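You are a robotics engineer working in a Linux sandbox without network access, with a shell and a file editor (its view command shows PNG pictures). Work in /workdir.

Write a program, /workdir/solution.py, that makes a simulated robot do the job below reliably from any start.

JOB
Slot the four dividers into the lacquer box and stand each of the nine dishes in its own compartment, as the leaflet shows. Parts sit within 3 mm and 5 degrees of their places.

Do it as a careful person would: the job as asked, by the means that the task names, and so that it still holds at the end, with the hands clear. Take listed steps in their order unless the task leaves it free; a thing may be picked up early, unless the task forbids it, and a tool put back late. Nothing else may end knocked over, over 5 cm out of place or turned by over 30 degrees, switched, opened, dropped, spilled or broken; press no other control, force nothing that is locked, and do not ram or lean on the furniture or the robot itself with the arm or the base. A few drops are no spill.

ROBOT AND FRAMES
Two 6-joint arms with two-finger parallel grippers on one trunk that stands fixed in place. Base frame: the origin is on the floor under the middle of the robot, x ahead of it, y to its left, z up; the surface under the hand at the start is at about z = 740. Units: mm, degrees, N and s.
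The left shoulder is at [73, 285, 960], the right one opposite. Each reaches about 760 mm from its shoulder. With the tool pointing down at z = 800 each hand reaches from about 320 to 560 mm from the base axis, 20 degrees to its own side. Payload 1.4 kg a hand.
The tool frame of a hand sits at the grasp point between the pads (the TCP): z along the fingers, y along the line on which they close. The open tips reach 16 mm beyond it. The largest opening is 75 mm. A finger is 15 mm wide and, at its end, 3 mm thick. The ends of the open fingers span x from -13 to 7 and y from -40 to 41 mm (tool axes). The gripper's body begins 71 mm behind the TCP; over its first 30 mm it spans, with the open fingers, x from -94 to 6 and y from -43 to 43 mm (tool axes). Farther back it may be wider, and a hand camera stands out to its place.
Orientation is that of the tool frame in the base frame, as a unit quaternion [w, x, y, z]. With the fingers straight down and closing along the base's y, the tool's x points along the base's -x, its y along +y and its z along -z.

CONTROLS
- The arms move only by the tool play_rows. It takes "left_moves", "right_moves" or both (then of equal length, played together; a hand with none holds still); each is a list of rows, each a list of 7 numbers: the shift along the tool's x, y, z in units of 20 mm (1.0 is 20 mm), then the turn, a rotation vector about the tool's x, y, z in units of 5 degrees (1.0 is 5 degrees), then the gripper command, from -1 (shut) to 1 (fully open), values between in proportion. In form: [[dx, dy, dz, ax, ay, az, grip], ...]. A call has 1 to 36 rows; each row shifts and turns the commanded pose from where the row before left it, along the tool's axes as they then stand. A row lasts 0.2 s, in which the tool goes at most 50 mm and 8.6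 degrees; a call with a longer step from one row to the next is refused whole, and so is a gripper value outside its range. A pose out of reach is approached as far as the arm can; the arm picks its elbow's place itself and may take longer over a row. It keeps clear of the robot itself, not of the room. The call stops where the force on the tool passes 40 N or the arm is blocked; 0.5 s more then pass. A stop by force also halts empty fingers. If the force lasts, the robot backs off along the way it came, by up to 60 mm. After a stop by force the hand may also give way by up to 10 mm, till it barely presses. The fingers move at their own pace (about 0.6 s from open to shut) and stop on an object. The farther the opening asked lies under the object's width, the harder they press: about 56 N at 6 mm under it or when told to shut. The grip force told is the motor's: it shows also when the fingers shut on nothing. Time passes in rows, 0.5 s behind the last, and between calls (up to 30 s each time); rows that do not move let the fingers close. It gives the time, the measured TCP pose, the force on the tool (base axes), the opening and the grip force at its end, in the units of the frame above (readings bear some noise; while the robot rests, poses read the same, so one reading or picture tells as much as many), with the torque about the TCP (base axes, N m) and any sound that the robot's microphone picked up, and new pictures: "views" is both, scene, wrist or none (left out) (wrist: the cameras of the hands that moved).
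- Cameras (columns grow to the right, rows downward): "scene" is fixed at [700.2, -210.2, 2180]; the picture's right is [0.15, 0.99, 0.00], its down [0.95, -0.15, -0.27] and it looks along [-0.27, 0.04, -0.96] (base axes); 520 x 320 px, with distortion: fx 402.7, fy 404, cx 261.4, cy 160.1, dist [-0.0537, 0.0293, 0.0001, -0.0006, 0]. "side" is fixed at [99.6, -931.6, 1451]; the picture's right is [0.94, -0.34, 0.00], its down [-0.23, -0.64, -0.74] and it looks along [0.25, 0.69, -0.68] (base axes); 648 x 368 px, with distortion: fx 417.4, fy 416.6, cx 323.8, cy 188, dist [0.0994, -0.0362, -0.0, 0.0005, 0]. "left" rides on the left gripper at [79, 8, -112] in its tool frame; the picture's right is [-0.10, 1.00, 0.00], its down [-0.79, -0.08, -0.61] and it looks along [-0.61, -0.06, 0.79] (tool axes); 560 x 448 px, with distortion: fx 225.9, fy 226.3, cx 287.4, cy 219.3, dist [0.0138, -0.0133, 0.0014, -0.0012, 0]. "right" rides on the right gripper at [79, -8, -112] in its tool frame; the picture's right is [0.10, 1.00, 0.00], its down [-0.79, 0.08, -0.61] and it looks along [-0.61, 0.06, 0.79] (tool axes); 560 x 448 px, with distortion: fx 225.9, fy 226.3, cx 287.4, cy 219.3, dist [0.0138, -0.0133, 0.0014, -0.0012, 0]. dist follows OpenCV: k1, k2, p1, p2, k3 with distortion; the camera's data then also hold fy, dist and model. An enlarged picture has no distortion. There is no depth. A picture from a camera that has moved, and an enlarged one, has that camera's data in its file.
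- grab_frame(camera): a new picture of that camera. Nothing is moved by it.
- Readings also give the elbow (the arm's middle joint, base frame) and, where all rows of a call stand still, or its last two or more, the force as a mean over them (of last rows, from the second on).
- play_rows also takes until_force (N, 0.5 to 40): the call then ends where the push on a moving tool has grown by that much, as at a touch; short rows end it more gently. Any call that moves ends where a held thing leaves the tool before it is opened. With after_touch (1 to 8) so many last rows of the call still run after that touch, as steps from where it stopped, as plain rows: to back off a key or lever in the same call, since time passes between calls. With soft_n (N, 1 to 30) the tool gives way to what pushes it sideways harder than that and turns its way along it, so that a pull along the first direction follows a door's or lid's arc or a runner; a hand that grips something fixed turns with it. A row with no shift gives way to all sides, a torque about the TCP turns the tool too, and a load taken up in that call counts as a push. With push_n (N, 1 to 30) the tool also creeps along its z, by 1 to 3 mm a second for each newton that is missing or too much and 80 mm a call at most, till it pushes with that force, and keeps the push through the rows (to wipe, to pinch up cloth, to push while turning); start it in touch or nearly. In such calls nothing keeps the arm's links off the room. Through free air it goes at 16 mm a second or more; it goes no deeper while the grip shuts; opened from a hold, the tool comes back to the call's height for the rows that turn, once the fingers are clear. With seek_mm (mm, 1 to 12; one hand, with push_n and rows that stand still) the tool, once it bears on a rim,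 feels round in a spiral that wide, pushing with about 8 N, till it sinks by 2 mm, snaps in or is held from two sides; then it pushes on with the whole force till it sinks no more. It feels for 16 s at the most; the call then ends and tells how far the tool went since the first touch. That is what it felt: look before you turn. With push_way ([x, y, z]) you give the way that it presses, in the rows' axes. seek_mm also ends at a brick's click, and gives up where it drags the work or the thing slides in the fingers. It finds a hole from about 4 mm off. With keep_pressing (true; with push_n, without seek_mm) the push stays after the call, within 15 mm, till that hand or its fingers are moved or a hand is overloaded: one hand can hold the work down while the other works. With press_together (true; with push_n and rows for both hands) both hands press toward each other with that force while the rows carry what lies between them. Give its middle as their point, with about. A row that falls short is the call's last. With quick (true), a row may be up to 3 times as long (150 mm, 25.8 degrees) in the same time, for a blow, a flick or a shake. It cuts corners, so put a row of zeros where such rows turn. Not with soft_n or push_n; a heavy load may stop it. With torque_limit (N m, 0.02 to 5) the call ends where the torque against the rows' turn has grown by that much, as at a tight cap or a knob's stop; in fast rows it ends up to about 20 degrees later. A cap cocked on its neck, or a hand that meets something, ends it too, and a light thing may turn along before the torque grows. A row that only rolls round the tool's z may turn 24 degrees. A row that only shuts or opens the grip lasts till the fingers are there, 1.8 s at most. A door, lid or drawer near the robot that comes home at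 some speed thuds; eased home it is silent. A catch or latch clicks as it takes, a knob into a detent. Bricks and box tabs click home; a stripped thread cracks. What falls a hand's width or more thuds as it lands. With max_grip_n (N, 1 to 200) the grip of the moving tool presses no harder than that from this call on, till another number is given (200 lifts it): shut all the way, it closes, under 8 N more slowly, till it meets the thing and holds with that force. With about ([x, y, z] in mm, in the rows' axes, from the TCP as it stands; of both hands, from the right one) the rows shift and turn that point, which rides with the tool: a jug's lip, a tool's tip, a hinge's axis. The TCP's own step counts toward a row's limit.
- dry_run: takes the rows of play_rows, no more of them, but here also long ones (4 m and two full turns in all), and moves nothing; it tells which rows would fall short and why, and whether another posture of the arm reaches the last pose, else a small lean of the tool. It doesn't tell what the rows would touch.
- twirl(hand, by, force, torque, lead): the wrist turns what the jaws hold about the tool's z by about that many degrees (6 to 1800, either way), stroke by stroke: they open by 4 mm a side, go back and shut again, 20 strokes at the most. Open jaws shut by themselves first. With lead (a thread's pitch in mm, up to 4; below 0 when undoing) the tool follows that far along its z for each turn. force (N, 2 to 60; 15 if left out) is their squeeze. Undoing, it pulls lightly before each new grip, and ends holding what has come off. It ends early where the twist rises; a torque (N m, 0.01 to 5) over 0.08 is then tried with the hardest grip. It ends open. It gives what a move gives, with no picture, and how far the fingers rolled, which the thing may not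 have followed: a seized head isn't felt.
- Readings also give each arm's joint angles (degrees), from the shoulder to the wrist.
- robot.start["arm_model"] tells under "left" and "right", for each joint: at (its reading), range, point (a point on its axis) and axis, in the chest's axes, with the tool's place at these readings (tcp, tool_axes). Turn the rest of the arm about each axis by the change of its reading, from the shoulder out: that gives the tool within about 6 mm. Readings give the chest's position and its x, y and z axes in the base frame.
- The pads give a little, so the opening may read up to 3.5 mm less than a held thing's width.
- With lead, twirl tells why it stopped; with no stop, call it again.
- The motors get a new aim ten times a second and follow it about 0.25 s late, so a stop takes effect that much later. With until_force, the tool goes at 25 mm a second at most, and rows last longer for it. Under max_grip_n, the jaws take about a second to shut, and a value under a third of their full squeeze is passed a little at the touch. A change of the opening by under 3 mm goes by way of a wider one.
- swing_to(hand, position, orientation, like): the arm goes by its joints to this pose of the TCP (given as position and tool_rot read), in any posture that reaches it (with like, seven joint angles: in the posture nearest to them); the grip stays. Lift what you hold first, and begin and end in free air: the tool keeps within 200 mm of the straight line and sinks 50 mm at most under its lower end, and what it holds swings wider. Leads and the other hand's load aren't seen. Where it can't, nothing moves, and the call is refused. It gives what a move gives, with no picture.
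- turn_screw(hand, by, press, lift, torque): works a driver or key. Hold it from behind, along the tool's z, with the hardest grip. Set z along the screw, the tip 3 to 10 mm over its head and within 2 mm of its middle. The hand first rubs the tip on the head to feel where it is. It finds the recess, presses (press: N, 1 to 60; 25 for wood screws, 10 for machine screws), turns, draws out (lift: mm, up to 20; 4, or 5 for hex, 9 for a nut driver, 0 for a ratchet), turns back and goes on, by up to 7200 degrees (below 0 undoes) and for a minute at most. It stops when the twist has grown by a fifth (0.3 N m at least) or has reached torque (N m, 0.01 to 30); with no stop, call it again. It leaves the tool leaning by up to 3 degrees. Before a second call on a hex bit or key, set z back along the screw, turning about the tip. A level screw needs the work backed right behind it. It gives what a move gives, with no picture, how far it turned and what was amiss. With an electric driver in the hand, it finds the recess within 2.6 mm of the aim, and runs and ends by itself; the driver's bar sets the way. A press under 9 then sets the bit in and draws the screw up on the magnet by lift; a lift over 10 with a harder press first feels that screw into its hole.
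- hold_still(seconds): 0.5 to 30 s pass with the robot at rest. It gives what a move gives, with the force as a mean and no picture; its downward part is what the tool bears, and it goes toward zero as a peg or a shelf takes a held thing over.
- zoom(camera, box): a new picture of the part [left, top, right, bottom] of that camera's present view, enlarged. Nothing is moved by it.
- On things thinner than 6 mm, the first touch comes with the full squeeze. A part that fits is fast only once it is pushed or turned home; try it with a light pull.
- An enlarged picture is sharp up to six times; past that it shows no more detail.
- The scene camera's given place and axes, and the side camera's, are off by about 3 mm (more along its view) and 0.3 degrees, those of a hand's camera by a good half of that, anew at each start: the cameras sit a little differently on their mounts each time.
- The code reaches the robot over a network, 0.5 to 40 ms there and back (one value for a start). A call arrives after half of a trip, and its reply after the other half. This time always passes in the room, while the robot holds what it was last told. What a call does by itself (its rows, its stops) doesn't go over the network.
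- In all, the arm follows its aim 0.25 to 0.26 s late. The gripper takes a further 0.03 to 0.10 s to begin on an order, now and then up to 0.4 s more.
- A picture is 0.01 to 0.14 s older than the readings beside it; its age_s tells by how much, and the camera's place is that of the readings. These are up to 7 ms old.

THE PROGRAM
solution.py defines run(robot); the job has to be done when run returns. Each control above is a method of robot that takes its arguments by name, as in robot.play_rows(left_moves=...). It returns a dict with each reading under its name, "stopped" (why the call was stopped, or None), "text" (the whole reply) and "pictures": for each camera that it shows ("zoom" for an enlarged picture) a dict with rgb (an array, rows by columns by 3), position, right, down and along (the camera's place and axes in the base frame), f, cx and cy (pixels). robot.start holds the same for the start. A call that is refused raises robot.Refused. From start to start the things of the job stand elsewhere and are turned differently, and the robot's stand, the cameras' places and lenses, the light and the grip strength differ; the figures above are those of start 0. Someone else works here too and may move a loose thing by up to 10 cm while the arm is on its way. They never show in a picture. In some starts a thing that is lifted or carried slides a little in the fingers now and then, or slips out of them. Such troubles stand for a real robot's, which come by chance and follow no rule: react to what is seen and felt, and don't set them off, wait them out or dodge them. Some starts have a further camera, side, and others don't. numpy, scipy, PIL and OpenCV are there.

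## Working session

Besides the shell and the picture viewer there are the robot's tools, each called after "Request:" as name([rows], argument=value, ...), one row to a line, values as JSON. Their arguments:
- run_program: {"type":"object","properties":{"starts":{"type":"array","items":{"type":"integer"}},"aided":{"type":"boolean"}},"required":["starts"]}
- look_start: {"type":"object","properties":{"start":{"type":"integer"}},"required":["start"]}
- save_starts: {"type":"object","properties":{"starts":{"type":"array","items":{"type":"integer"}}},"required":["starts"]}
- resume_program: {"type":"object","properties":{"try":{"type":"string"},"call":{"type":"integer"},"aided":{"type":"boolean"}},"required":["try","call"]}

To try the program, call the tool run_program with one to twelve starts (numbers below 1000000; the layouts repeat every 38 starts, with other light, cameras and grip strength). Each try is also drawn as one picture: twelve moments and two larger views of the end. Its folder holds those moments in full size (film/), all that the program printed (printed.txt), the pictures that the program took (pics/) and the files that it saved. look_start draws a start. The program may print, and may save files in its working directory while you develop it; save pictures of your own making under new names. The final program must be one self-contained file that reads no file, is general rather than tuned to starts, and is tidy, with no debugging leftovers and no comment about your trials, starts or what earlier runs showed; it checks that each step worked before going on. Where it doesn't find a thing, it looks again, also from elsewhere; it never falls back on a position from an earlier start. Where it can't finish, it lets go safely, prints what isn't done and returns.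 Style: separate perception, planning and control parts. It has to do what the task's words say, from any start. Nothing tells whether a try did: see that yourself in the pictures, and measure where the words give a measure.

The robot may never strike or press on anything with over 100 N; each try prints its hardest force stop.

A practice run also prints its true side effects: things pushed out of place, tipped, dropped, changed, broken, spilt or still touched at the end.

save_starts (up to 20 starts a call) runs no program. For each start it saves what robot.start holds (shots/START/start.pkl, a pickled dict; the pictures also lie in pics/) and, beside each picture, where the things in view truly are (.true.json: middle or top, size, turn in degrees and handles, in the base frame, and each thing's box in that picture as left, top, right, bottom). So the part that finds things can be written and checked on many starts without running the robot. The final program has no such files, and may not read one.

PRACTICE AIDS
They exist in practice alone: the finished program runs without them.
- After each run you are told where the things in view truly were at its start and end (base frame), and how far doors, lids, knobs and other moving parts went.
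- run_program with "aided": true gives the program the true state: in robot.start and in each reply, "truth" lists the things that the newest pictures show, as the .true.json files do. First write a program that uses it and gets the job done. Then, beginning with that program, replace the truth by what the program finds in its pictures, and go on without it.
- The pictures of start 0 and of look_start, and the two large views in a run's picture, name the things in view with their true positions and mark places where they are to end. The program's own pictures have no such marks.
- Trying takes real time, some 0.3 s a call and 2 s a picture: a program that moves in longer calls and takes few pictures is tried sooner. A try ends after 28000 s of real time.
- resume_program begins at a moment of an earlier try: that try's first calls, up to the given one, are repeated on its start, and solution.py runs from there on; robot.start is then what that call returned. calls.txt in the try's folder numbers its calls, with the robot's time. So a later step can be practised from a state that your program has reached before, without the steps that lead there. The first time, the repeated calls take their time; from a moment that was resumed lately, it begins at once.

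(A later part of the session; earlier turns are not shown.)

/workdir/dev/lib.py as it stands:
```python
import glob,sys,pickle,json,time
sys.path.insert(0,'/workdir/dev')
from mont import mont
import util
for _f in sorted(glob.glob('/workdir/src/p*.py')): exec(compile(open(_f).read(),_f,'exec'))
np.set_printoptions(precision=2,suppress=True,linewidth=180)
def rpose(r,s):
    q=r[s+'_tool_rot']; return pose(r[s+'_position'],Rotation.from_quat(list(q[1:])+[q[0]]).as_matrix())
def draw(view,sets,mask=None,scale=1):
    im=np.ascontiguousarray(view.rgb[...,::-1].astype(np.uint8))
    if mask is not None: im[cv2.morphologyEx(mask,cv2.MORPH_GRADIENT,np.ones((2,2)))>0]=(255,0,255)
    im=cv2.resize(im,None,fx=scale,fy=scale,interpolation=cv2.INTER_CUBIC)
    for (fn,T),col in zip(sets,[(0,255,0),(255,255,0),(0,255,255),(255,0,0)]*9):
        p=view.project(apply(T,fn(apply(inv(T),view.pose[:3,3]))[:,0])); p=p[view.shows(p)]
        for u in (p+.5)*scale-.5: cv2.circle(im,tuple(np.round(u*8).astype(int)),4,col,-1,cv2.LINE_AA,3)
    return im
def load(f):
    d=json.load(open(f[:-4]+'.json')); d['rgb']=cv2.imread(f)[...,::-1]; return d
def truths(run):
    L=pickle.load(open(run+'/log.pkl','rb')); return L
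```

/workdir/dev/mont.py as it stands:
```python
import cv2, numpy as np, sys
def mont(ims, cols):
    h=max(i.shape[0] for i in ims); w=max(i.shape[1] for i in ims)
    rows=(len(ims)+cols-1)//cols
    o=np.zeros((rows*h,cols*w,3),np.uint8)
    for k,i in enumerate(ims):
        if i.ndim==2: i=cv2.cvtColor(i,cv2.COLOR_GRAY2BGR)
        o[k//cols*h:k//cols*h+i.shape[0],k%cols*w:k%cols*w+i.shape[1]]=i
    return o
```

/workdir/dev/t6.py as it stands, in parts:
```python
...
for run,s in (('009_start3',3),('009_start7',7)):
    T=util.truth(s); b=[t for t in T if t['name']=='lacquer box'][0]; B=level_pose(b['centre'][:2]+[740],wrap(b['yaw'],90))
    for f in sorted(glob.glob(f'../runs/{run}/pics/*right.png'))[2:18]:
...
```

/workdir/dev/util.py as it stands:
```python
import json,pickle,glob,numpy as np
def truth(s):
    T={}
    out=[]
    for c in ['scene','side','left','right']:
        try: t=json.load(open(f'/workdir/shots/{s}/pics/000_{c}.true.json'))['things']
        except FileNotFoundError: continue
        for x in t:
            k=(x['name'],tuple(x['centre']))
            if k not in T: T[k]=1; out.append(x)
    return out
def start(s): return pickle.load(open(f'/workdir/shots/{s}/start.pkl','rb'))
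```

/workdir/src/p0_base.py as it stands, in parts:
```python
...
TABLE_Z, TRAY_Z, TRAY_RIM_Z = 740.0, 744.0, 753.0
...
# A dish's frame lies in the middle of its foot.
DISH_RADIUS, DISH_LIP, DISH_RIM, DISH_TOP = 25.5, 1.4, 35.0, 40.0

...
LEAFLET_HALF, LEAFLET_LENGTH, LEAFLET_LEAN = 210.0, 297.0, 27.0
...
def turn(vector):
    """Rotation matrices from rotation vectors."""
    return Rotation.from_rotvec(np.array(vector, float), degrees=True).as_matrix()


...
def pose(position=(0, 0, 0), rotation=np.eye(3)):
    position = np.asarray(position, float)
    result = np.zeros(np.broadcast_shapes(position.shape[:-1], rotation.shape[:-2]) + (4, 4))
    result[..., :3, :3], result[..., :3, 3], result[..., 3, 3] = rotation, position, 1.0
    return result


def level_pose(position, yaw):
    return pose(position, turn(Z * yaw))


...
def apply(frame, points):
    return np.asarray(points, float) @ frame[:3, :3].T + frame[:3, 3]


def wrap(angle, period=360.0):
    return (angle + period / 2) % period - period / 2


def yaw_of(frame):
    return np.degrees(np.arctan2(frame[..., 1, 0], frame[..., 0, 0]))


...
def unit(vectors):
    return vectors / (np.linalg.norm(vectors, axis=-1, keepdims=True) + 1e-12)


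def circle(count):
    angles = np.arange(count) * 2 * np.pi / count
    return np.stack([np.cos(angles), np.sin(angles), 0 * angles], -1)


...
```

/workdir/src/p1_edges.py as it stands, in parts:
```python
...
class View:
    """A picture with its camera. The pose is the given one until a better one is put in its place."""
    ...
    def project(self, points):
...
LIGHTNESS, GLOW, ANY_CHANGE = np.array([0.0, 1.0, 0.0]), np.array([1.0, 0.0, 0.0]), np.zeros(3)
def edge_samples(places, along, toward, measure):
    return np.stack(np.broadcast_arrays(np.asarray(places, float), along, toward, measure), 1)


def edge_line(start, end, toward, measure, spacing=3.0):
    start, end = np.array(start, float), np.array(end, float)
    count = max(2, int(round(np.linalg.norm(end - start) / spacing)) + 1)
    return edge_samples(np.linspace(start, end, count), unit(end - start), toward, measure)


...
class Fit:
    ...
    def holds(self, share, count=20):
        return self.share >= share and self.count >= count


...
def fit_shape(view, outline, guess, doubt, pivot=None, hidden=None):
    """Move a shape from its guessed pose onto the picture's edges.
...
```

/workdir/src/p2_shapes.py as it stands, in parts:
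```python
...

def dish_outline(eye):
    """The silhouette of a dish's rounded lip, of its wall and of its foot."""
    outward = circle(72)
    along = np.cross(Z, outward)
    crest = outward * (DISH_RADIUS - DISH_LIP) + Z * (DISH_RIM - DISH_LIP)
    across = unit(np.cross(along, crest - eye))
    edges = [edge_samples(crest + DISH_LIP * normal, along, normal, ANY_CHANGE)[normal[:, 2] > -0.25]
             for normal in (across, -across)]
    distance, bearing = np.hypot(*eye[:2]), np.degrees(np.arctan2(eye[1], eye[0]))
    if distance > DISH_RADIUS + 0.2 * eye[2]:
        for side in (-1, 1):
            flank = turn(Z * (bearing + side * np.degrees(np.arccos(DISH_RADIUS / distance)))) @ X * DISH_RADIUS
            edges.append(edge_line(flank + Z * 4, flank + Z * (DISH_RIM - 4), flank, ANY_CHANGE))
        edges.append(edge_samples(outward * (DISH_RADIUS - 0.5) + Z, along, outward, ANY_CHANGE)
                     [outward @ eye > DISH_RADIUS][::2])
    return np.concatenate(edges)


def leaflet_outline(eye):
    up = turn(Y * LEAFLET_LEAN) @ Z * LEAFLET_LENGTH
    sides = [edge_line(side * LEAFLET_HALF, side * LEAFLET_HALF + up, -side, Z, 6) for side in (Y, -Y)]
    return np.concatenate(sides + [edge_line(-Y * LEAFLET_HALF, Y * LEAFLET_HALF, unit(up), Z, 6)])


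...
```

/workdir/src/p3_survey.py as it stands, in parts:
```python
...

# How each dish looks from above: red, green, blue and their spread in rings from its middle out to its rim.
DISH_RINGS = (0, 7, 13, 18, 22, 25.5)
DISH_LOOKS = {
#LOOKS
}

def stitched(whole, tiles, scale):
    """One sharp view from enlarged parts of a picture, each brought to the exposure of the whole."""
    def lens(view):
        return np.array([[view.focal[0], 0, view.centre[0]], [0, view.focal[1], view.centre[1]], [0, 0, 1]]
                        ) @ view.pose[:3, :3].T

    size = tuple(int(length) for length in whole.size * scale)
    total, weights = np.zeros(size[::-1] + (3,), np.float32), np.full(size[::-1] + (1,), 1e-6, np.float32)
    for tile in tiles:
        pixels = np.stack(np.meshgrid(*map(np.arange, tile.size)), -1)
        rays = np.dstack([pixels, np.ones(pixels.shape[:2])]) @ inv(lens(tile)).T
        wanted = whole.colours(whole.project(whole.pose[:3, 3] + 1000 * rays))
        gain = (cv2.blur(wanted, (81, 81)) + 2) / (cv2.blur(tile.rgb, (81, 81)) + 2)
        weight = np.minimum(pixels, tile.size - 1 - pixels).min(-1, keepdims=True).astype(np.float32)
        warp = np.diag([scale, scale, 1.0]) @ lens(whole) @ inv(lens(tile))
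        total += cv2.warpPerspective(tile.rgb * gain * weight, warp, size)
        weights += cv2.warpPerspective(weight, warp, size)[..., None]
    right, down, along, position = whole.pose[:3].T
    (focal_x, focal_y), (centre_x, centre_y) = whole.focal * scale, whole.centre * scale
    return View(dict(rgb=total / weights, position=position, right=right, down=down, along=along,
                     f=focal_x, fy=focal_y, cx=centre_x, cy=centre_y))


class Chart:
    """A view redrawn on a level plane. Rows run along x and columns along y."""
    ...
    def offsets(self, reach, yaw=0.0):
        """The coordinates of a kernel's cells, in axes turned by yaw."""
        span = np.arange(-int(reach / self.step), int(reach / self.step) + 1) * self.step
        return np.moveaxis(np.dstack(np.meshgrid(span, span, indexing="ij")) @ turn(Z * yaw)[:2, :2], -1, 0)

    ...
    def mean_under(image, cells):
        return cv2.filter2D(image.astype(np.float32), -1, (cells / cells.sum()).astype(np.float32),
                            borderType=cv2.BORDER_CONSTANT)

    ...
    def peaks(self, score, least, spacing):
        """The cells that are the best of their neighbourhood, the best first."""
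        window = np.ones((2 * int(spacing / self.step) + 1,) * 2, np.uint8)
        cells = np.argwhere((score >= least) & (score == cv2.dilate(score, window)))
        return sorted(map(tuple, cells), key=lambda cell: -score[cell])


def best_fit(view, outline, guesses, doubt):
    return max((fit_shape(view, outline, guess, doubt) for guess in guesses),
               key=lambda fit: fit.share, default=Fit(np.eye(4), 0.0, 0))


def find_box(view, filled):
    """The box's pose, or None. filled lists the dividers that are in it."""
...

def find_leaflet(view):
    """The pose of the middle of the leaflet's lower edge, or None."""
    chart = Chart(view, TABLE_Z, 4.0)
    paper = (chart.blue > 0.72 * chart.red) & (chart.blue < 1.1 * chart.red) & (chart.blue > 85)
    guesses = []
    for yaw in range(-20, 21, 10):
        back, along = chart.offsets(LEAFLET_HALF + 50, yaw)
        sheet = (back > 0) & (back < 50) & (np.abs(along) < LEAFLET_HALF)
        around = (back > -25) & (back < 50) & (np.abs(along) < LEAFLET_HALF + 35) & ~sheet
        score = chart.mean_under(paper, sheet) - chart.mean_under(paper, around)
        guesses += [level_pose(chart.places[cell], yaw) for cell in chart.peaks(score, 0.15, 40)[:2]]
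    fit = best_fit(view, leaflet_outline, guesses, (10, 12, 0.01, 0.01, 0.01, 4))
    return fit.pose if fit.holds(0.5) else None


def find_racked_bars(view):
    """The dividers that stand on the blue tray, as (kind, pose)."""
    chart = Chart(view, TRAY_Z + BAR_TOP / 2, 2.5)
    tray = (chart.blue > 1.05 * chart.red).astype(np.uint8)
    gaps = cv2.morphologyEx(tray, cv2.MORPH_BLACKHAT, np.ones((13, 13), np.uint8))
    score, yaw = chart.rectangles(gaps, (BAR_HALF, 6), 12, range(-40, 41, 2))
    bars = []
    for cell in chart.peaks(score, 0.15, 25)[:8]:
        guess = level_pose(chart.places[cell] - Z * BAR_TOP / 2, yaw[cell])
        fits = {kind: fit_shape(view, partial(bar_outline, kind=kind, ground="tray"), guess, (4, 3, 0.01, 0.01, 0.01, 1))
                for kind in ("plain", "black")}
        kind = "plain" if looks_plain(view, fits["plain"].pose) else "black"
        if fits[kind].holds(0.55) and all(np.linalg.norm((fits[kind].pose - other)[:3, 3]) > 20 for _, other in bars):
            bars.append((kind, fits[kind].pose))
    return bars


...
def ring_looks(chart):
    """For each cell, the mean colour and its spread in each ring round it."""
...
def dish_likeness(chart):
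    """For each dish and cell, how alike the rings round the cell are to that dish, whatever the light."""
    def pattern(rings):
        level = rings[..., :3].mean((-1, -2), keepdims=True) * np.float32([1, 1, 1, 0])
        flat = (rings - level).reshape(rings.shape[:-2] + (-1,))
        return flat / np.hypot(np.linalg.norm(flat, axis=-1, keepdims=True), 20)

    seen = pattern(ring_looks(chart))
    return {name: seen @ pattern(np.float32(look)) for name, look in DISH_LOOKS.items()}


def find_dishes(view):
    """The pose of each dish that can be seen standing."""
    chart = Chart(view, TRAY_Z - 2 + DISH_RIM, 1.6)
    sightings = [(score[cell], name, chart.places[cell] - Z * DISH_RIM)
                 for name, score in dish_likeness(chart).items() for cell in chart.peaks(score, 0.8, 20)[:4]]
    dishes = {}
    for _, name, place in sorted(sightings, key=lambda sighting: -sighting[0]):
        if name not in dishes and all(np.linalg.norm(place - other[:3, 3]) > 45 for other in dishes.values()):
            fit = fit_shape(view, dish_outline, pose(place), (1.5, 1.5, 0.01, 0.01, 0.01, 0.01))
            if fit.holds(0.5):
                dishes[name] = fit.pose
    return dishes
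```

View /workdir/dev/a.png

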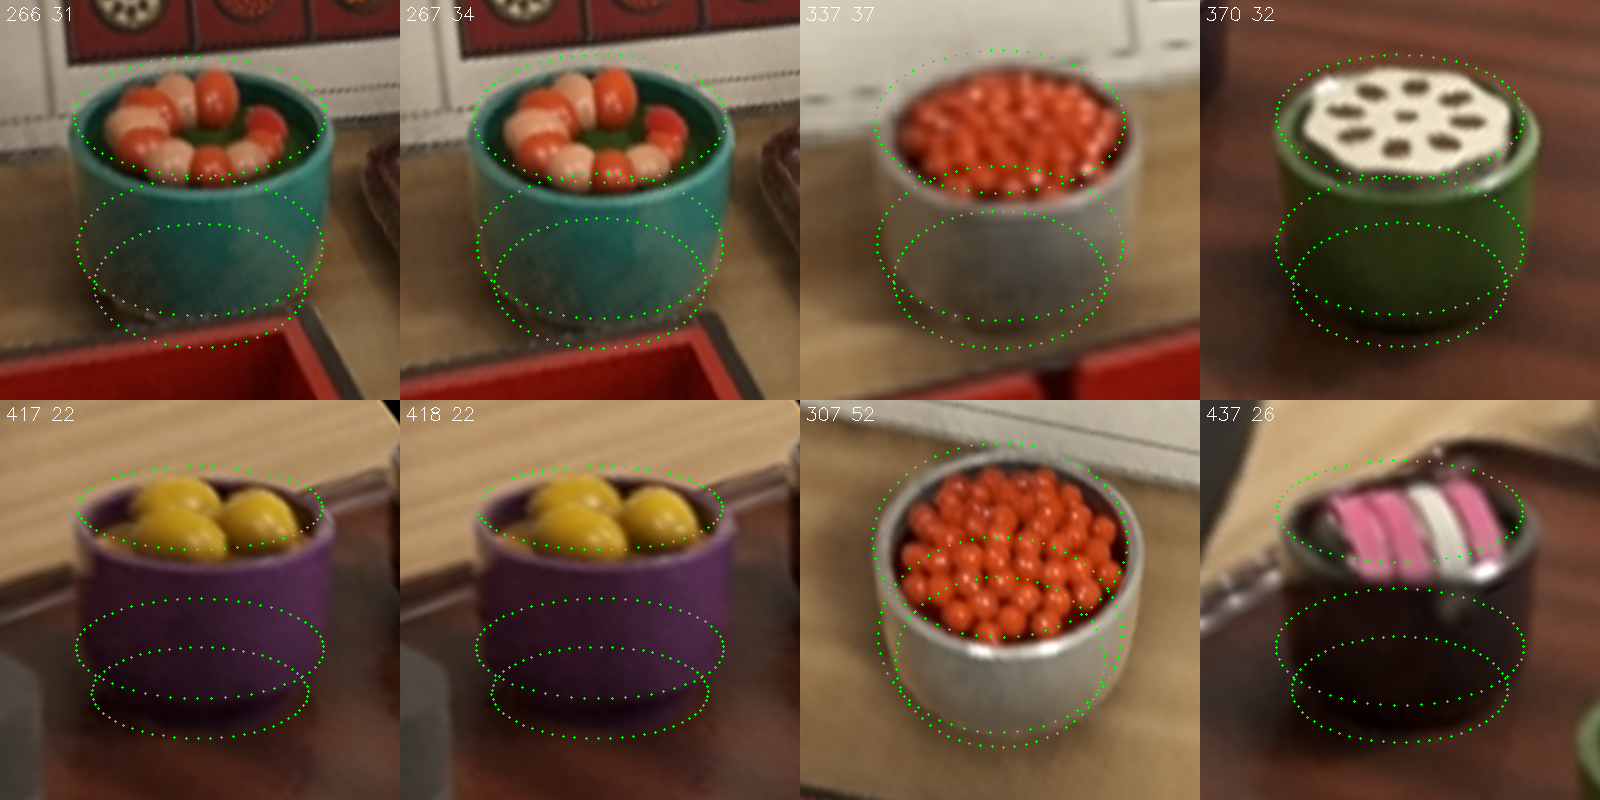

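```bash
cd /workdir && python3 - <<'E'
s=open('src/p2_shapes.py').read()
a=s.index('def dish_outline'); b=s.index('def leaflet_outline')
s=s[:a]+'''def dish_outline(eye):
    """Both edges of a dish's rounded lip, and the flanks of its wall."""
    outward = circle(60)
    along = np.cross(Z, outward)
    crest = outward * (DISH_RADIUS - DISH_LIP) + Z * (DISH_RIM - DISH_LIP)
    across = unit(np.cross(along, crest - eye))
    edges = [edge_samples(crest + DISH_LIP * normal, along, normal, ANY_CHANGE) for normal in (across, -across)]
    distance, bearing = np.hypot(*eye[:2]), np.degrees(np.arctan2(eye[1], eye[0]))
    if distance > DISH_RADIUS + 0.3 * eye[2]:
        for side in (-1, 1):
            flank = turn(Z * (bearing + side * np.degrees(np.arccos(DISH_RADIUS / distance)))) @ X * DISH_RADIUS
            edges.append(edge_line(0.98 * flank + Z * 12, flank + Z * (DISH_RIM - 4), flank, ANY_CHANGE))
    return np.concatenate(edges)


'''+s[b:]
open('src/p2_shapes.py','w').write(s)
s=open('src/p0_base.py').read()
s=s.replace("25.5, 1.4, 35.0, 40.0","25.5, 1.4, 37.5, 40.0")
open('src/p0_base.py','w').write(s)
E
cd dev; cat >> lib.py <<'E'
def surveys():
    import os
    for r in sorted(glob.glob('/workdir/runs/010_*')+glob.glob('/workdir/runs/008_*')):
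        s=int(r.split('start')[1]); f=f'/workdir/dev/cache/mosaic{s}.pkl'
        if not os.path.exists(f):
            L=pickle.load(open(r+'/log.pkl','rb')); v=stitched(View(L['scene']),[View(t) for t in L['tiles']],3)
            os.makedirs('/workdir/dev/cache',exist_ok=True); pickle.dump(packed(v),open(f,'wb'))
        yield s,View(pickle.load(open(f,'rb'))),util.truth(s)
def packed(v):
    r,d,a,p=v.pose[:3].T
    return dict(rgb=v.rgb.clip(0,255).astype(np.uint8),position=p,right=r,down=d,along=a,f=v.focal[0],fy=v.focal[1],cx=v.centre[0],cy=v.centre[1],dist=v.distortion)
E
cat > mklooks.py <<'E'
from lib import *
import re
acc={}
for s,v,T in surveys():
    b=[t for t in T if t['name']=='lacquer box'][0]; t0=time.time(); B=find_box(v,[]); off=B[:3,3]-[*b['centre'][:2],740]
    print(s,off,wrap(yaw_of(B)-b['yaw'],90),time.time()-t0)
    for t in T:
        if 'dish' in t['name']:
            c=np.array(t['centre'][:2]+[742.])+off
            f=fit_shape(v,dish_outline,pose(c),(3,3,.01,.01,.01,.01)); p=f.pose[:3,3]
            ch=Chart(v,742+DISH_RIM,1.6,p[:2]-32,p[:2]+33); r=ring_looks(ch)[20,20]
            if f.share<.75 or np.linalg.norm(p-c)>4: print('  ',t['name'],p-c,f.share)
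            acc.setdefault(t['name'][:-5],[]).append(r)
names=['black bean','egg roll','kelp roll','fish cake','prawn','chestnut','lotus root','salmon roe','carrot']
txt=''.join('    "%s": (%s),\n'%(n,', '.join(str(tuple(int(round(x)) for x in r)) for r in np.median(acc[n],0))) for n in names)
print(txt)
s=open('../src/p3_survey.py').read()
s=re.sub(r'DISH_LOOKS = \{\n.*?\}\n','DISH_LOOKS = {\n'+txt+'}\n',s,count=1,flags=re.S); open('../src/p3_survey.py','w').write(s)
E
python3 mklooks.py; cat > t7.py <<'E'
from lib import *
ims=[]
for s,v,T in surveys():
    t0=time.time(); B=find_box(v,[]); b=[t for t in T if t['name']=='lacquer box'][0]; off=B[:3,3]-[*b['centre'][:2],740]
    Lf=find_leaflet(v); bars=find_racked_bars(v); D=find_dishes(v); dt=time.time()-t0
    ch=Chart(v,742+DISH_RIM,1.6); lk=dish_likeness(ch); own=[];oth=[]
    for t in T:
        if 'dish' in t['name']:
            n=t['name'][:-5]; near=np.linalg.norm(ch.places[...,:2]-off[:2]-t['centre'][:2],axis=-1)<20
            own.append((round(float(lk[n][near].max()),2),n)); oth.append((round(float(lk[n][~near].max()),2),n))
            if n not in D or np.linalg.norm(D[n][:2,3]-off[:2]-t['centre'][:2])>4: print('   BAD',n,D.get(n))
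    be=[min((np.linalg.norm(P[:2,3]-off[:2]-t['centre'][:2]) for k,P in bars if k==t['name'][:5]),default=99) for t in T if t['name'].endswith('divider')]
    print(s,'%.1fs'%dt,'leaf',None if Lf is None else (Lf[:2,3]-off[:2],round(yaw_of(Lf),1),round(fit_shape(v,leaflet_outline,Lf,(1,1,.01,.01,.01,.3)).share,2)),len(bars),np.array(be),min(own),max(oth))
    if Lf is not None:
        up=turn(Y*LEAFLET_LEAN)@Z; P=np.arange(135,0,-.45)[:,None,None]*up+np.arange(-90,-225,-.45)[None,:,None]*Y
        ims.append(cv2.remap(v.rgb,v.project(apply(Lf,P)).astype(np.float32),None,cv2.INTER_CUBIC).clip(0,255)[...,::-1].astype(np.uint8))
cv2.imwrite('a.png',mont(ims,5))
E
python3 t7.py
```

```text
0 [14.72  0.46 -0.  ] -0.11013553847806179 0.46011900901794434
   fish cake dish [-0.97  0.54 -0.  ] 0.6583333333333333
15 [-2.24 -4.67  0.  ] 0.08613612790681202 0.44127535820007324
   fish cake dish [ 0.48 -0.21 -0.  ] 0.7
   chestnut dish [ 4.83  1.75 -0.  ] 0.7833333333333333
12 [ 3.04 -2.89  0.  ] -0.3406165177537446 0.4510526657104492
   fish cake dish [-2.27 -1.76 -0.  ] 0.6666666666666666
17 [-3.79  5.08 -0.  ] -0.27710284360378523 0.44392895698547363
   egg roll dish [-2.13 -0.11  0.  ] 0.6911764705882353
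   kelp roll dish [-3.17  2.72 -0.  ] 0.9558823529411765
   fish cake dish [ 0.69  0.32 -0.  ] 0.6691176470588235
22 [-10.24   3.82  -0.  ] 0.19421901862313007 0.43356823921203613
   black bean dish [ 1.07  4.84 -0.  ] 0.9852941176470589
   fish cake dish [ 1.53  6.73 -0.  ] 0.6691176470588235
24 [5.69 4.87 0.  ] 0.10442848191578946 0.428922176361084
28 [-0.57 10.22  0.  ] 0.0613354538526778 0.4291391372680664
   kelp roll dish [-4.19  0.19  0.  ] 0.9926470588235294
   fish cake dish [-2.93  0.69 -0.  ] 0.6666666666666666
34 [ 1.12 -0.08 -0.  ] -0.1277155201866833 0.3939976692199707
   fish cake dish [-1.53  2.04 -0.  ] 0.7426470588235294
6 [ 1.45 -6.95  0.  ] -0.07460078694205663 0.4029042720794678
   fish cake dish [ 2.19 -3.26 -0.  ] 0.7205882352941176
   lotus root dish [ 4.16 -2.56 -0.  ] 0.8
7 [-5.1   3.52 -0.  ] 0.3242914965205159 0.3993854522705078
   egg roll dish [-1.39  5.06 -0.  ] 0.775
   fish cake dish [1.3 4.1 0. ] 0.8333333333333334
   salmon roe dish [2.19 4.02 0.  ] 0.8235294117647058
   carrot dish [ 3.13  2.78 -0.  ] 0.6544117647058824
    "black bean": ((41, 37, 35, 23), (44, 40, 37, 24), (41, 37, 34, 24), (51, 48, 42, 38), (176, 169, 156, 62)),
    "egg roll": ((228, 193, 70, 20), (226, 190, 69, 21), (217, 181, 73, 40), (100, 72, 37, 65), (67, 66, 78, 40)),
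    "kelp roll": ((94, 83, 52, 80), (75, 70, 46, 68), (56, 52, 35, 33), (57, 47, 26, 32), (159, 135, 72, 52)),
    "fish cake": ((214, 165, 168, 63), (207, 134, 147, 56), (158, 100, 110, 74), (75, 53, 46, 61), (80, 68, 53, 37)),
    "prawn": ((103, 95, 54, 35), (190, 110, 74, 62), (159, 100, 67, 67), (65, 75, 49, 35), (87, 120, 103, 34)),
    "chestnut": ((174, 130, 23, 49), (203, 162, 41, 54), (169, 126, 29, 51), (112, 78, 27, 34), (111, 79, 75, 31)),
    "lotus root": ((216, 205, 181, 47), (183, 170, 146, 75), (201, 190, 168, 62), (138, 135, 113, 98), (93, 97, 61, 33)),
    "salmon roe": ((178, 63, 26, 26), (177, 62, 25, 23), (169, 60, 26, 23), (122, 53, 31, 39), (143, 120, 106, 42)),
    "carrot": ((147, 134, 46, 50), (186, 118, 46, 52), (162, 93, 41, 73), (106, 59, 36, 51), (165, 119, 109, 47)),

0 3.9s leaf None 4 [1.65 2.49 1.7  1.14] (0.95, 'kelp roll') (0.94, 'carrot')
   BAD chestnut [[   1.      0.      0.    179.61]
 [  -0.      1.      0.   -270.94]
 [  -0.     -0.      1.    742.  ]
 [   0.      0.      0.      1.  ]]
15 4.0s leaf None 4 [0.84 0.33 1.08 0.75] (0.94, 'lotus root') (0.94, 'carrot')
12 4.0s leaf (array([ 140.57, -288.17]), np.float64(-0.2), 0.69) 4 [2.1  2.53 1.52 1.92] (0.98, 'prawn') (0.91, 'salmon roe')
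   BAD kelp roll [[   1.     -0.     -0.    602.04]
 [   0.      1.     -0.   -397.19]
 [   0.      0.      1.    742.  ]
 [   0.      0.      0.      1.  ]]
17 3.9s leaf (array([699.8 ,  55.52]), np.float64(-0.2), 0.78) 4 [1.75 2.4  1.14 2.12] (0.98, 'fish cake') (0.91, 'salmon roe')
   BAD black bean [[   1.     -0.      0.    594.82]
 [   0.      1.     -0.   -462.31]
 [  -0.      0.      1.    742.  ]
 [   0.      0.      0.      1.  ]]
   BAD fish cake [[   1.     -0.      0.    683.52]
 [   0.      1.     -0.   -466.25]
 [  -0.      0.      1.    742.  ]
 [   0.      0.      0.      1.  ]]
22 4.1s leaf (array([887.07,  37.15]), np.float64(3.4), 0.6) 3 [ 4.24  5.04  3.63 95.31] (0.96, 'lotus root') (0.91, 'salmon roe')
24 3.9s leaf None 4 [1.62 2.   1.19 1.41] (0.99, 'black bean') (0.92, 'salmon roe')
   BAD kelp roll [[   1.     -0.     -0.    547.23]
 [   0.      1.      0.   -535.58]
 [   0.     -0.      1.    742.  ]
 [   0.      0.      0.      1.  ]]
28 3.2s leaf None 4 [2.03 2.73 0.63 2.01] (0.98, 'prawn') (0.94, 'lotus root')
34 3.3s leaf None 4 [1.32 0.85 1.25 6.26] (0.98, 'carrot') (0.93, 'carrot')
   BAD lotus root [[   1.     -0.     -0.    666.61]
 [   0.      1.     -0.   -542.53]
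 [   0.      0.      1.    742.  ]
 [   0.      0.      0.      1.  ]]
6 3.4s leaf (array([648.39,  75.43]), np.float64(0.5), 0.5) 4 [2.22 2.51 1.73 2.09] (0.96, 'kelp roll') (0.92, 'salmon roe')
   BAD egg roll [[   1.     -0.     -0.    780.68]
 [   0.      1.     -0.   -353.44]
 [   0.      0.      1.    742.  ]
 [   0.      0.      0.      1.  ]]
   BAD fish cake [[   1.      0.     -0.    547.17]
 [  -0.      1.      0.   -342.5 ]
 [   0.     -0.      1.    742.  ]
 [   0.      0.      0.      1.  ]]
   BAD salmon roe [[   1.     -0.      0.    457.09]
 [   0.      1.      0.   -465.43]
 [  -0.     -0.      1.    742.  ]
 [   0.      0.      0.      1.  ]]
   BAD carrot [[   1.     -0.     -0.    327.06]
 [   0.      1.     -0.   -456.65]
 [   0.      0.      1.    742.  ]
 [   0.      0.      0.      1.  ]]
7 3.8s leaf None 4 [2.45 2.79 2.56 1.97] (0.97, 'kelp roll') (0.93, 'salmon roe')
```

View /workdir/dev/a.png

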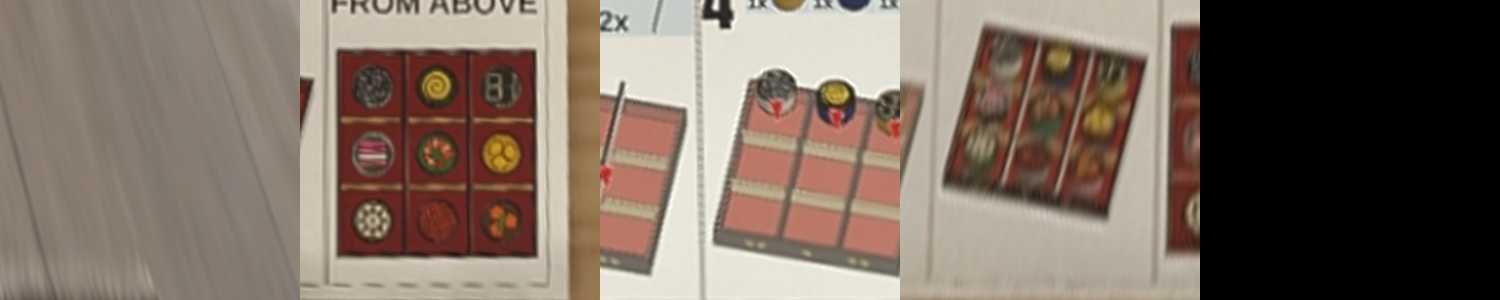

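```bash
cd /workdir/dev && cat > t8.py <<'E'
from lib import *
ims=[]
for s,v,T in surveys():
    if s not in (0,12,22,34,7): continue
    chart=Chart(v,TABLE_Z,4.)
    r=chart.blue/(chart.red+5)
    ims+=[chart.rgb[::-1,::-1,::-1].clip(0,255).astype(np.uint8),cv2.applyColorMap((r*200).clip(0,255).astype(np.uint8),cv2.COLORMAP_JET)[::-1,::-1]]
    b=[t for t in T if t['name']=='lacquer box'][0]['centre']
    i=int((b[1]+800)/4); print(s,[tuple(int(x) for x in chart.rgb[k,i]) for k in range(int((b[0]+130-60)/4),int((b[0]+260-60)/4),3)])
cv2.imwrite('a.png',mont(ims,4))
E
python3 t8.py
```

```text
0 [(139, 51, 42), (40, 26, 12), (91, 68, 44), (145, 114, 74), (159, 129, 87), (166, 134, 92), (159, 127, 86), (145, 115, 78), (146, 116, 77), (161, 131, 91), (147, 123, 92)]
12 [(62, 42, 26), (92, 66, 41), (152, 118, 81), (155, 121, 87), (89, 62, 43), (218, 127, 56), (113, 132, 43), (55, 34, 20), (117, 87, 57), (129, 94, 60), (162, 130, 87)]
22 [(108, 82, 54), (172, 141, 99), (182, 152, 109), (176, 144, 98), (181, 150, 104), (171, 139, 93), (177, 147, 102), (140, 110, 73), (221, 216, 203), (233, 229, 215), (237, 234, 221)]
34 [(138, 37, 23), (90, 68, 42), (145, 112, 70), (158, 127, 83), (145, 112, 68), (134, 105, 67), (200, 191, 170), (202, 194, 175), (167, 110, 91), (106, 70, 53), (188, 165, 97)]
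7 [(63, 40, 20), (131, 95, 57), (154, 113, 70), (168, 128, 84), (170, 131, 87), (162, 121, 76), (167, 127, 82), (157, 116, 72), (145, 111, 75), (202, 180, 156), (87, 58, 42)]
```

View /workdir/dev/a.png

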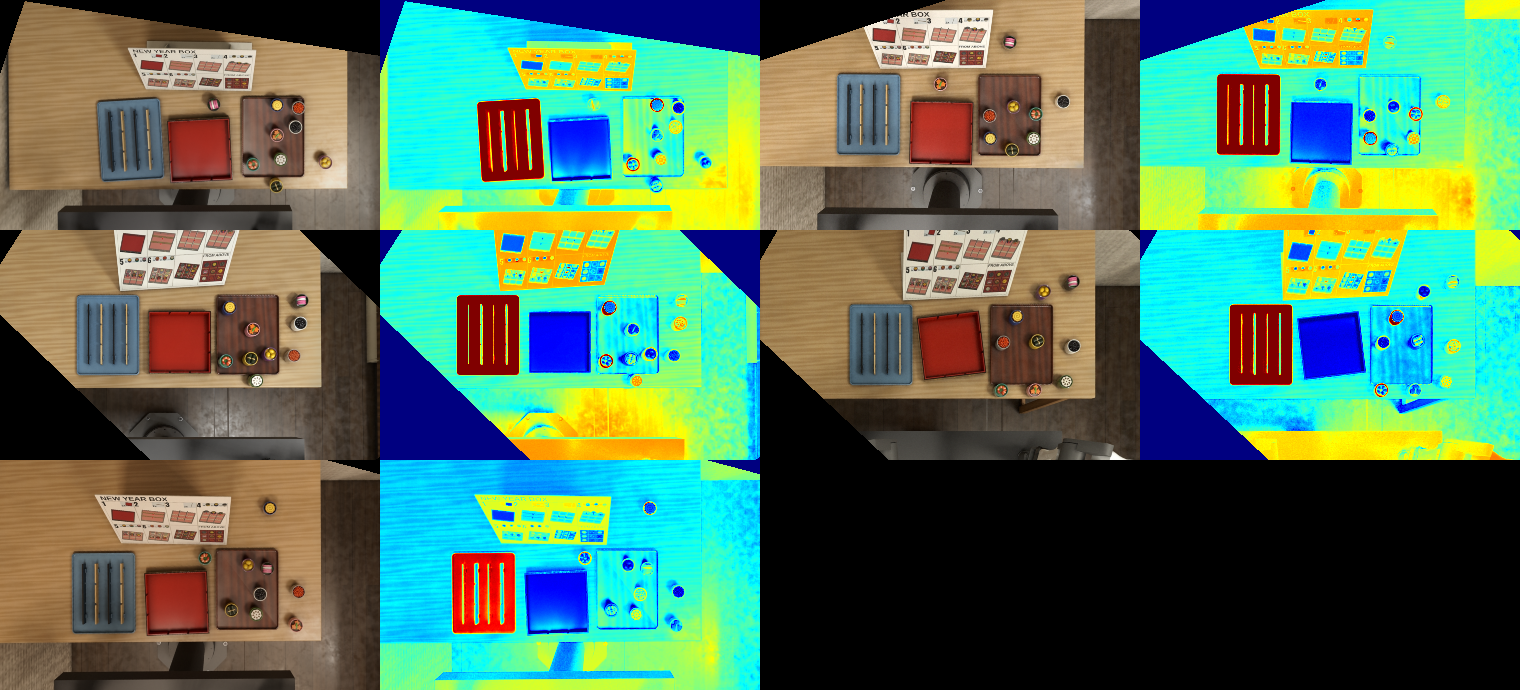

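```bash
cd /workdir && python3 - <<'E'
s=open('src/p3_survey.py').read()
s=s.replace('''    """One sharp view from enlarged parts of a picture, each brought to the exposure of the whole."""''','''    """One sharp view from enlarged parts of a picture, each brought to the exposure of the whole."""''')
s=s.replace("return View(dict(rgb=total / weights, position","return View(dict(rgb=total / weights * white_balance(whole), position")
s=s.replace('''def stitched(''','''def white_balance(view):
    """The gains that give the table top its usual colour."""
    chart = Chart(view, TABLE_Z, 10.0, (330, -550), (900, 650))
    wood = ((chart.red > 70) & (np.abs(chart.green - 0.8 * chart.red) < 0.12 * chart.red)
            & (np.abs(chart.blue - 0.55 * chart.red) < 0.17 * chart.red))
    return TABLE_COLOUR / np.median(chart.rgb[wood], 0) if wood.sum() > 300 else np.ones(3)


def stitched(''')
s=s.replace("# How each dish looks","TABLE_COLOUR = np.array([165.0, 133.0, 92.0])\n\n# How each dish looks")
a=s.index('def find_leaflet'); b=s.index('def find_racked_bars')
s=s[:a]+'''def find_leaflet(view):
    """The pose of the middle of the leaflet's lower edge, or None."""
    chart = Chart(view, TABLE_Z, 4.0, low=(330, -550), high=(1000, 600))
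    paper = ((chart.blue > 0.74 * chart.red) & (chart.blue < 1.1 * chart.red) & (chart.blue > 115)).astype(np.uint8)
    patches, _ = cv2.findContours(paper, cv2.RETR_EXTERNAL, cv2.CHAIN_APPROX_SIMPLE)
    if not patches:
        return None
    sheet = cv2.fillConvexPoly(0 * paper, cv2.convexHull(max(patches, key=cv2.contourArea)), 1)
    guesses = []
    for yaw in range(-20, 21, 5):
        back, along = chart.offsets(LEAFLET_HALF + 50, yaw)
        inside = (back > 0) & (back < 25) & (np.abs(along) < LEAFLET_HALF)
        around = (np.abs(back) < 25) & (np.abs(along) < LEAFLET_HALF + 35) & ~inside
        score = chart.mean_under(sheet, inside) - chart.mean_under(sheet, around)
        guesses += [level_pose(chart.places[cell], yaw) for cell in chart.peaks(score, 0.4, 40)[:1]]
    fit = best_fit(view, leaflet_outline, guesses, (6, 10, 0.01, 0.01, 0.01, 2))
    return fit.pose if fit.holds(0.4) else None


'''+s[b:]
s=s.replace('''def find_dishes(view):''','''def roundness(chart):
    """For each cell, how well the edges at a lip's distance run round it, from -1 to 1."""
    along_x, along_y = np.gradient(chart.rgb, axis=(0, 1))
    strength = (along_x ** 2 + along_y ** 2).sum(-1) + 20
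    doubled = [(along_x ** 2 - along_y ** 2).sum(-1) / strength, 2 * (along_x * along_y).sum(-1) / strength]
    x, y = chart.offsets(DISH_RADIUS + 2)
    lip, bearing = np.abs(np.hypot(x, y) - DISH_RADIUS + DISH_LIP) < 2.5, np.arctan2(y, x)
    return sum(cv2.filter2D(part, -1, lip * wave(2 * bearing) / lip.sum()) for part, wave in zip(doubled, (np.cos, np.sin)))


def find_dishes(view):''')
s=s.replace('''    seen = pattern(ring_looks(chart))
    return {name: seen @ pattern(np.float32(look)) for name, look in DISH_LOOKS.items()}''','''    seen, flaw = pattern(ring_looks(chart)), 0.6 * np.maximum(0.55 - roundness(chart), 0)
    return {name: seen @ pattern(np.float32(look)) - flaw for name, look in DISH_LOOKS.items()}''')
s=s.replace('''    tray = (chart.blue > 1.05 * chart.red).astype(np.uint8)
''','''    tray = ((chart.blue > 1.15 * chart.red) & (chart.blue > 62)).astype(np.uint8)
''')
open('src/p3_survey.py','w').write(s)
E
cd dev; rm -rf cache; python3 mklooks.py | tail -10; sed -i 's/>4: print(.   BAD.,n,D.get(n))/>10: print("   BAD",n)/' t7.py; python3 t7.py
```

```text
    "black bean": ((42, 39, 37, 27), (43, 40, 38, 25), (41, 38, 35, 24), (53, 49, 45, 39), (173, 166, 157, 62)),
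    "egg roll": ((217, 186, 66, 19), (214, 185, 65, 21), (206, 171, 72, 39), (97, 71, 38, 68), (69, 66, 81, 38)),
    "kelp roll": ((91, 81, 53, 81), (73, 71, 48, 66), (56, 53, 37, 33), (57, 47, 25, 35), (161, 136, 75, 51)),
    "fish cake": ((207, 156, 164, 66), (200, 135, 153, 57), (154, 100, 110, 76), (76, 57, 52, 62), (81, 68, 56, 38)),
    "prawn": ((96, 84, 49, 37), (188, 109, 75, 63), (161, 101, 69, 67), (68, 76, 49, 36), (86, 120, 104, 34)),
    "chestnut": ((176, 134, 24, 49), (205, 166, 42, 56), (170, 130, 32, 54), (113, 79, 29, 36), (114, 79, 82, 32)),
    "lotus root": ((219, 211, 197, 49), (183, 172, 154, 75), (208, 199, 182, 63), (137, 132, 113, 98), (90, 96, 61, 32)),
    "salmon roe": ((176, 63, 29, 26), (171, 62, 27, 23), (165, 60, 28, 24), (120, 51, 32, 39), (140, 120, 109, 44)),
    "carrot": ((142, 129, 46, 46), (180, 108, 41, 55), (153, 85, 36, 74), (101, 54, 32, 49), (164, 119, 115, 49)),

0 3.8s leaf (array([602.64, -77.01]), np.float64(-0.9), 0.82) 4 [1.62 2.44 1.65 1.19] (0.95, 'kelp roll') (0.92, 'carrot')
15 3.9s leaf (array([555.6 , -28.13]), np.float64(-2.1), 0.8) 4 [0.83 0.32 1.07 0.75] (0.94, 'lotus root') (0.92, 'carrot')
12 3.6s leaf (array([701.67,  29.03]), np.float64(0.4), 0.85) 4 [2.12 2.54 1.55 1.95] (0.98, 'kelp roll') (0.89, 'egg roll')
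17 3.6s leaf (array([699.8,  55.5]), np.float64(-0.2), 0.78) 4 [1.75 2.45 1.12 2.06] (0.97, 'prawn') (0.91, 'chestnut')
22 3.1s leaf (array([763.74,  24.68]), np.float64(3.4), 0.76) 4 [4.26 5.59 3.64 5.34] (0.98, 'kelp roll') (0.9, 'egg roll')
24 2.9s leaf (array([700.88, -95.41]), np.float64(-0.2), 0.95) 4 [1.63 2.   1.2  1.41] (0.98, 'prawn') (0.92, 'chestnut')
28 3.5s leaf (array([650.37, -46.56]), np.float64(-0.4), 0.87) 4 [2.02 2.73 0.63 1.99] (0.98, 'kelp roll') (0.91, 'chestnut')
34 3.1s leaf (array([704.52, -62.41]), np.float64(2.6), 0.88) 4 [1.33 0.85 1.23 1.19] (0.98, 'carrot') (0.91, 'carrot')
6 3.4s leaf (array([649.15, -30.53]), np.float64(0.2), 0.79) 4 [2.18 2.48 1.69 2.03] (0.96, 'kelp roll') (0.89, 'egg roll')
7 3.6s leaf (array([647.04,  17.99]), np.float64(-0.9), 0.8) 4 [2.27 2.72 2.38 1.91] (0.98, 'carrot') (0.91, 'chestnut')
```

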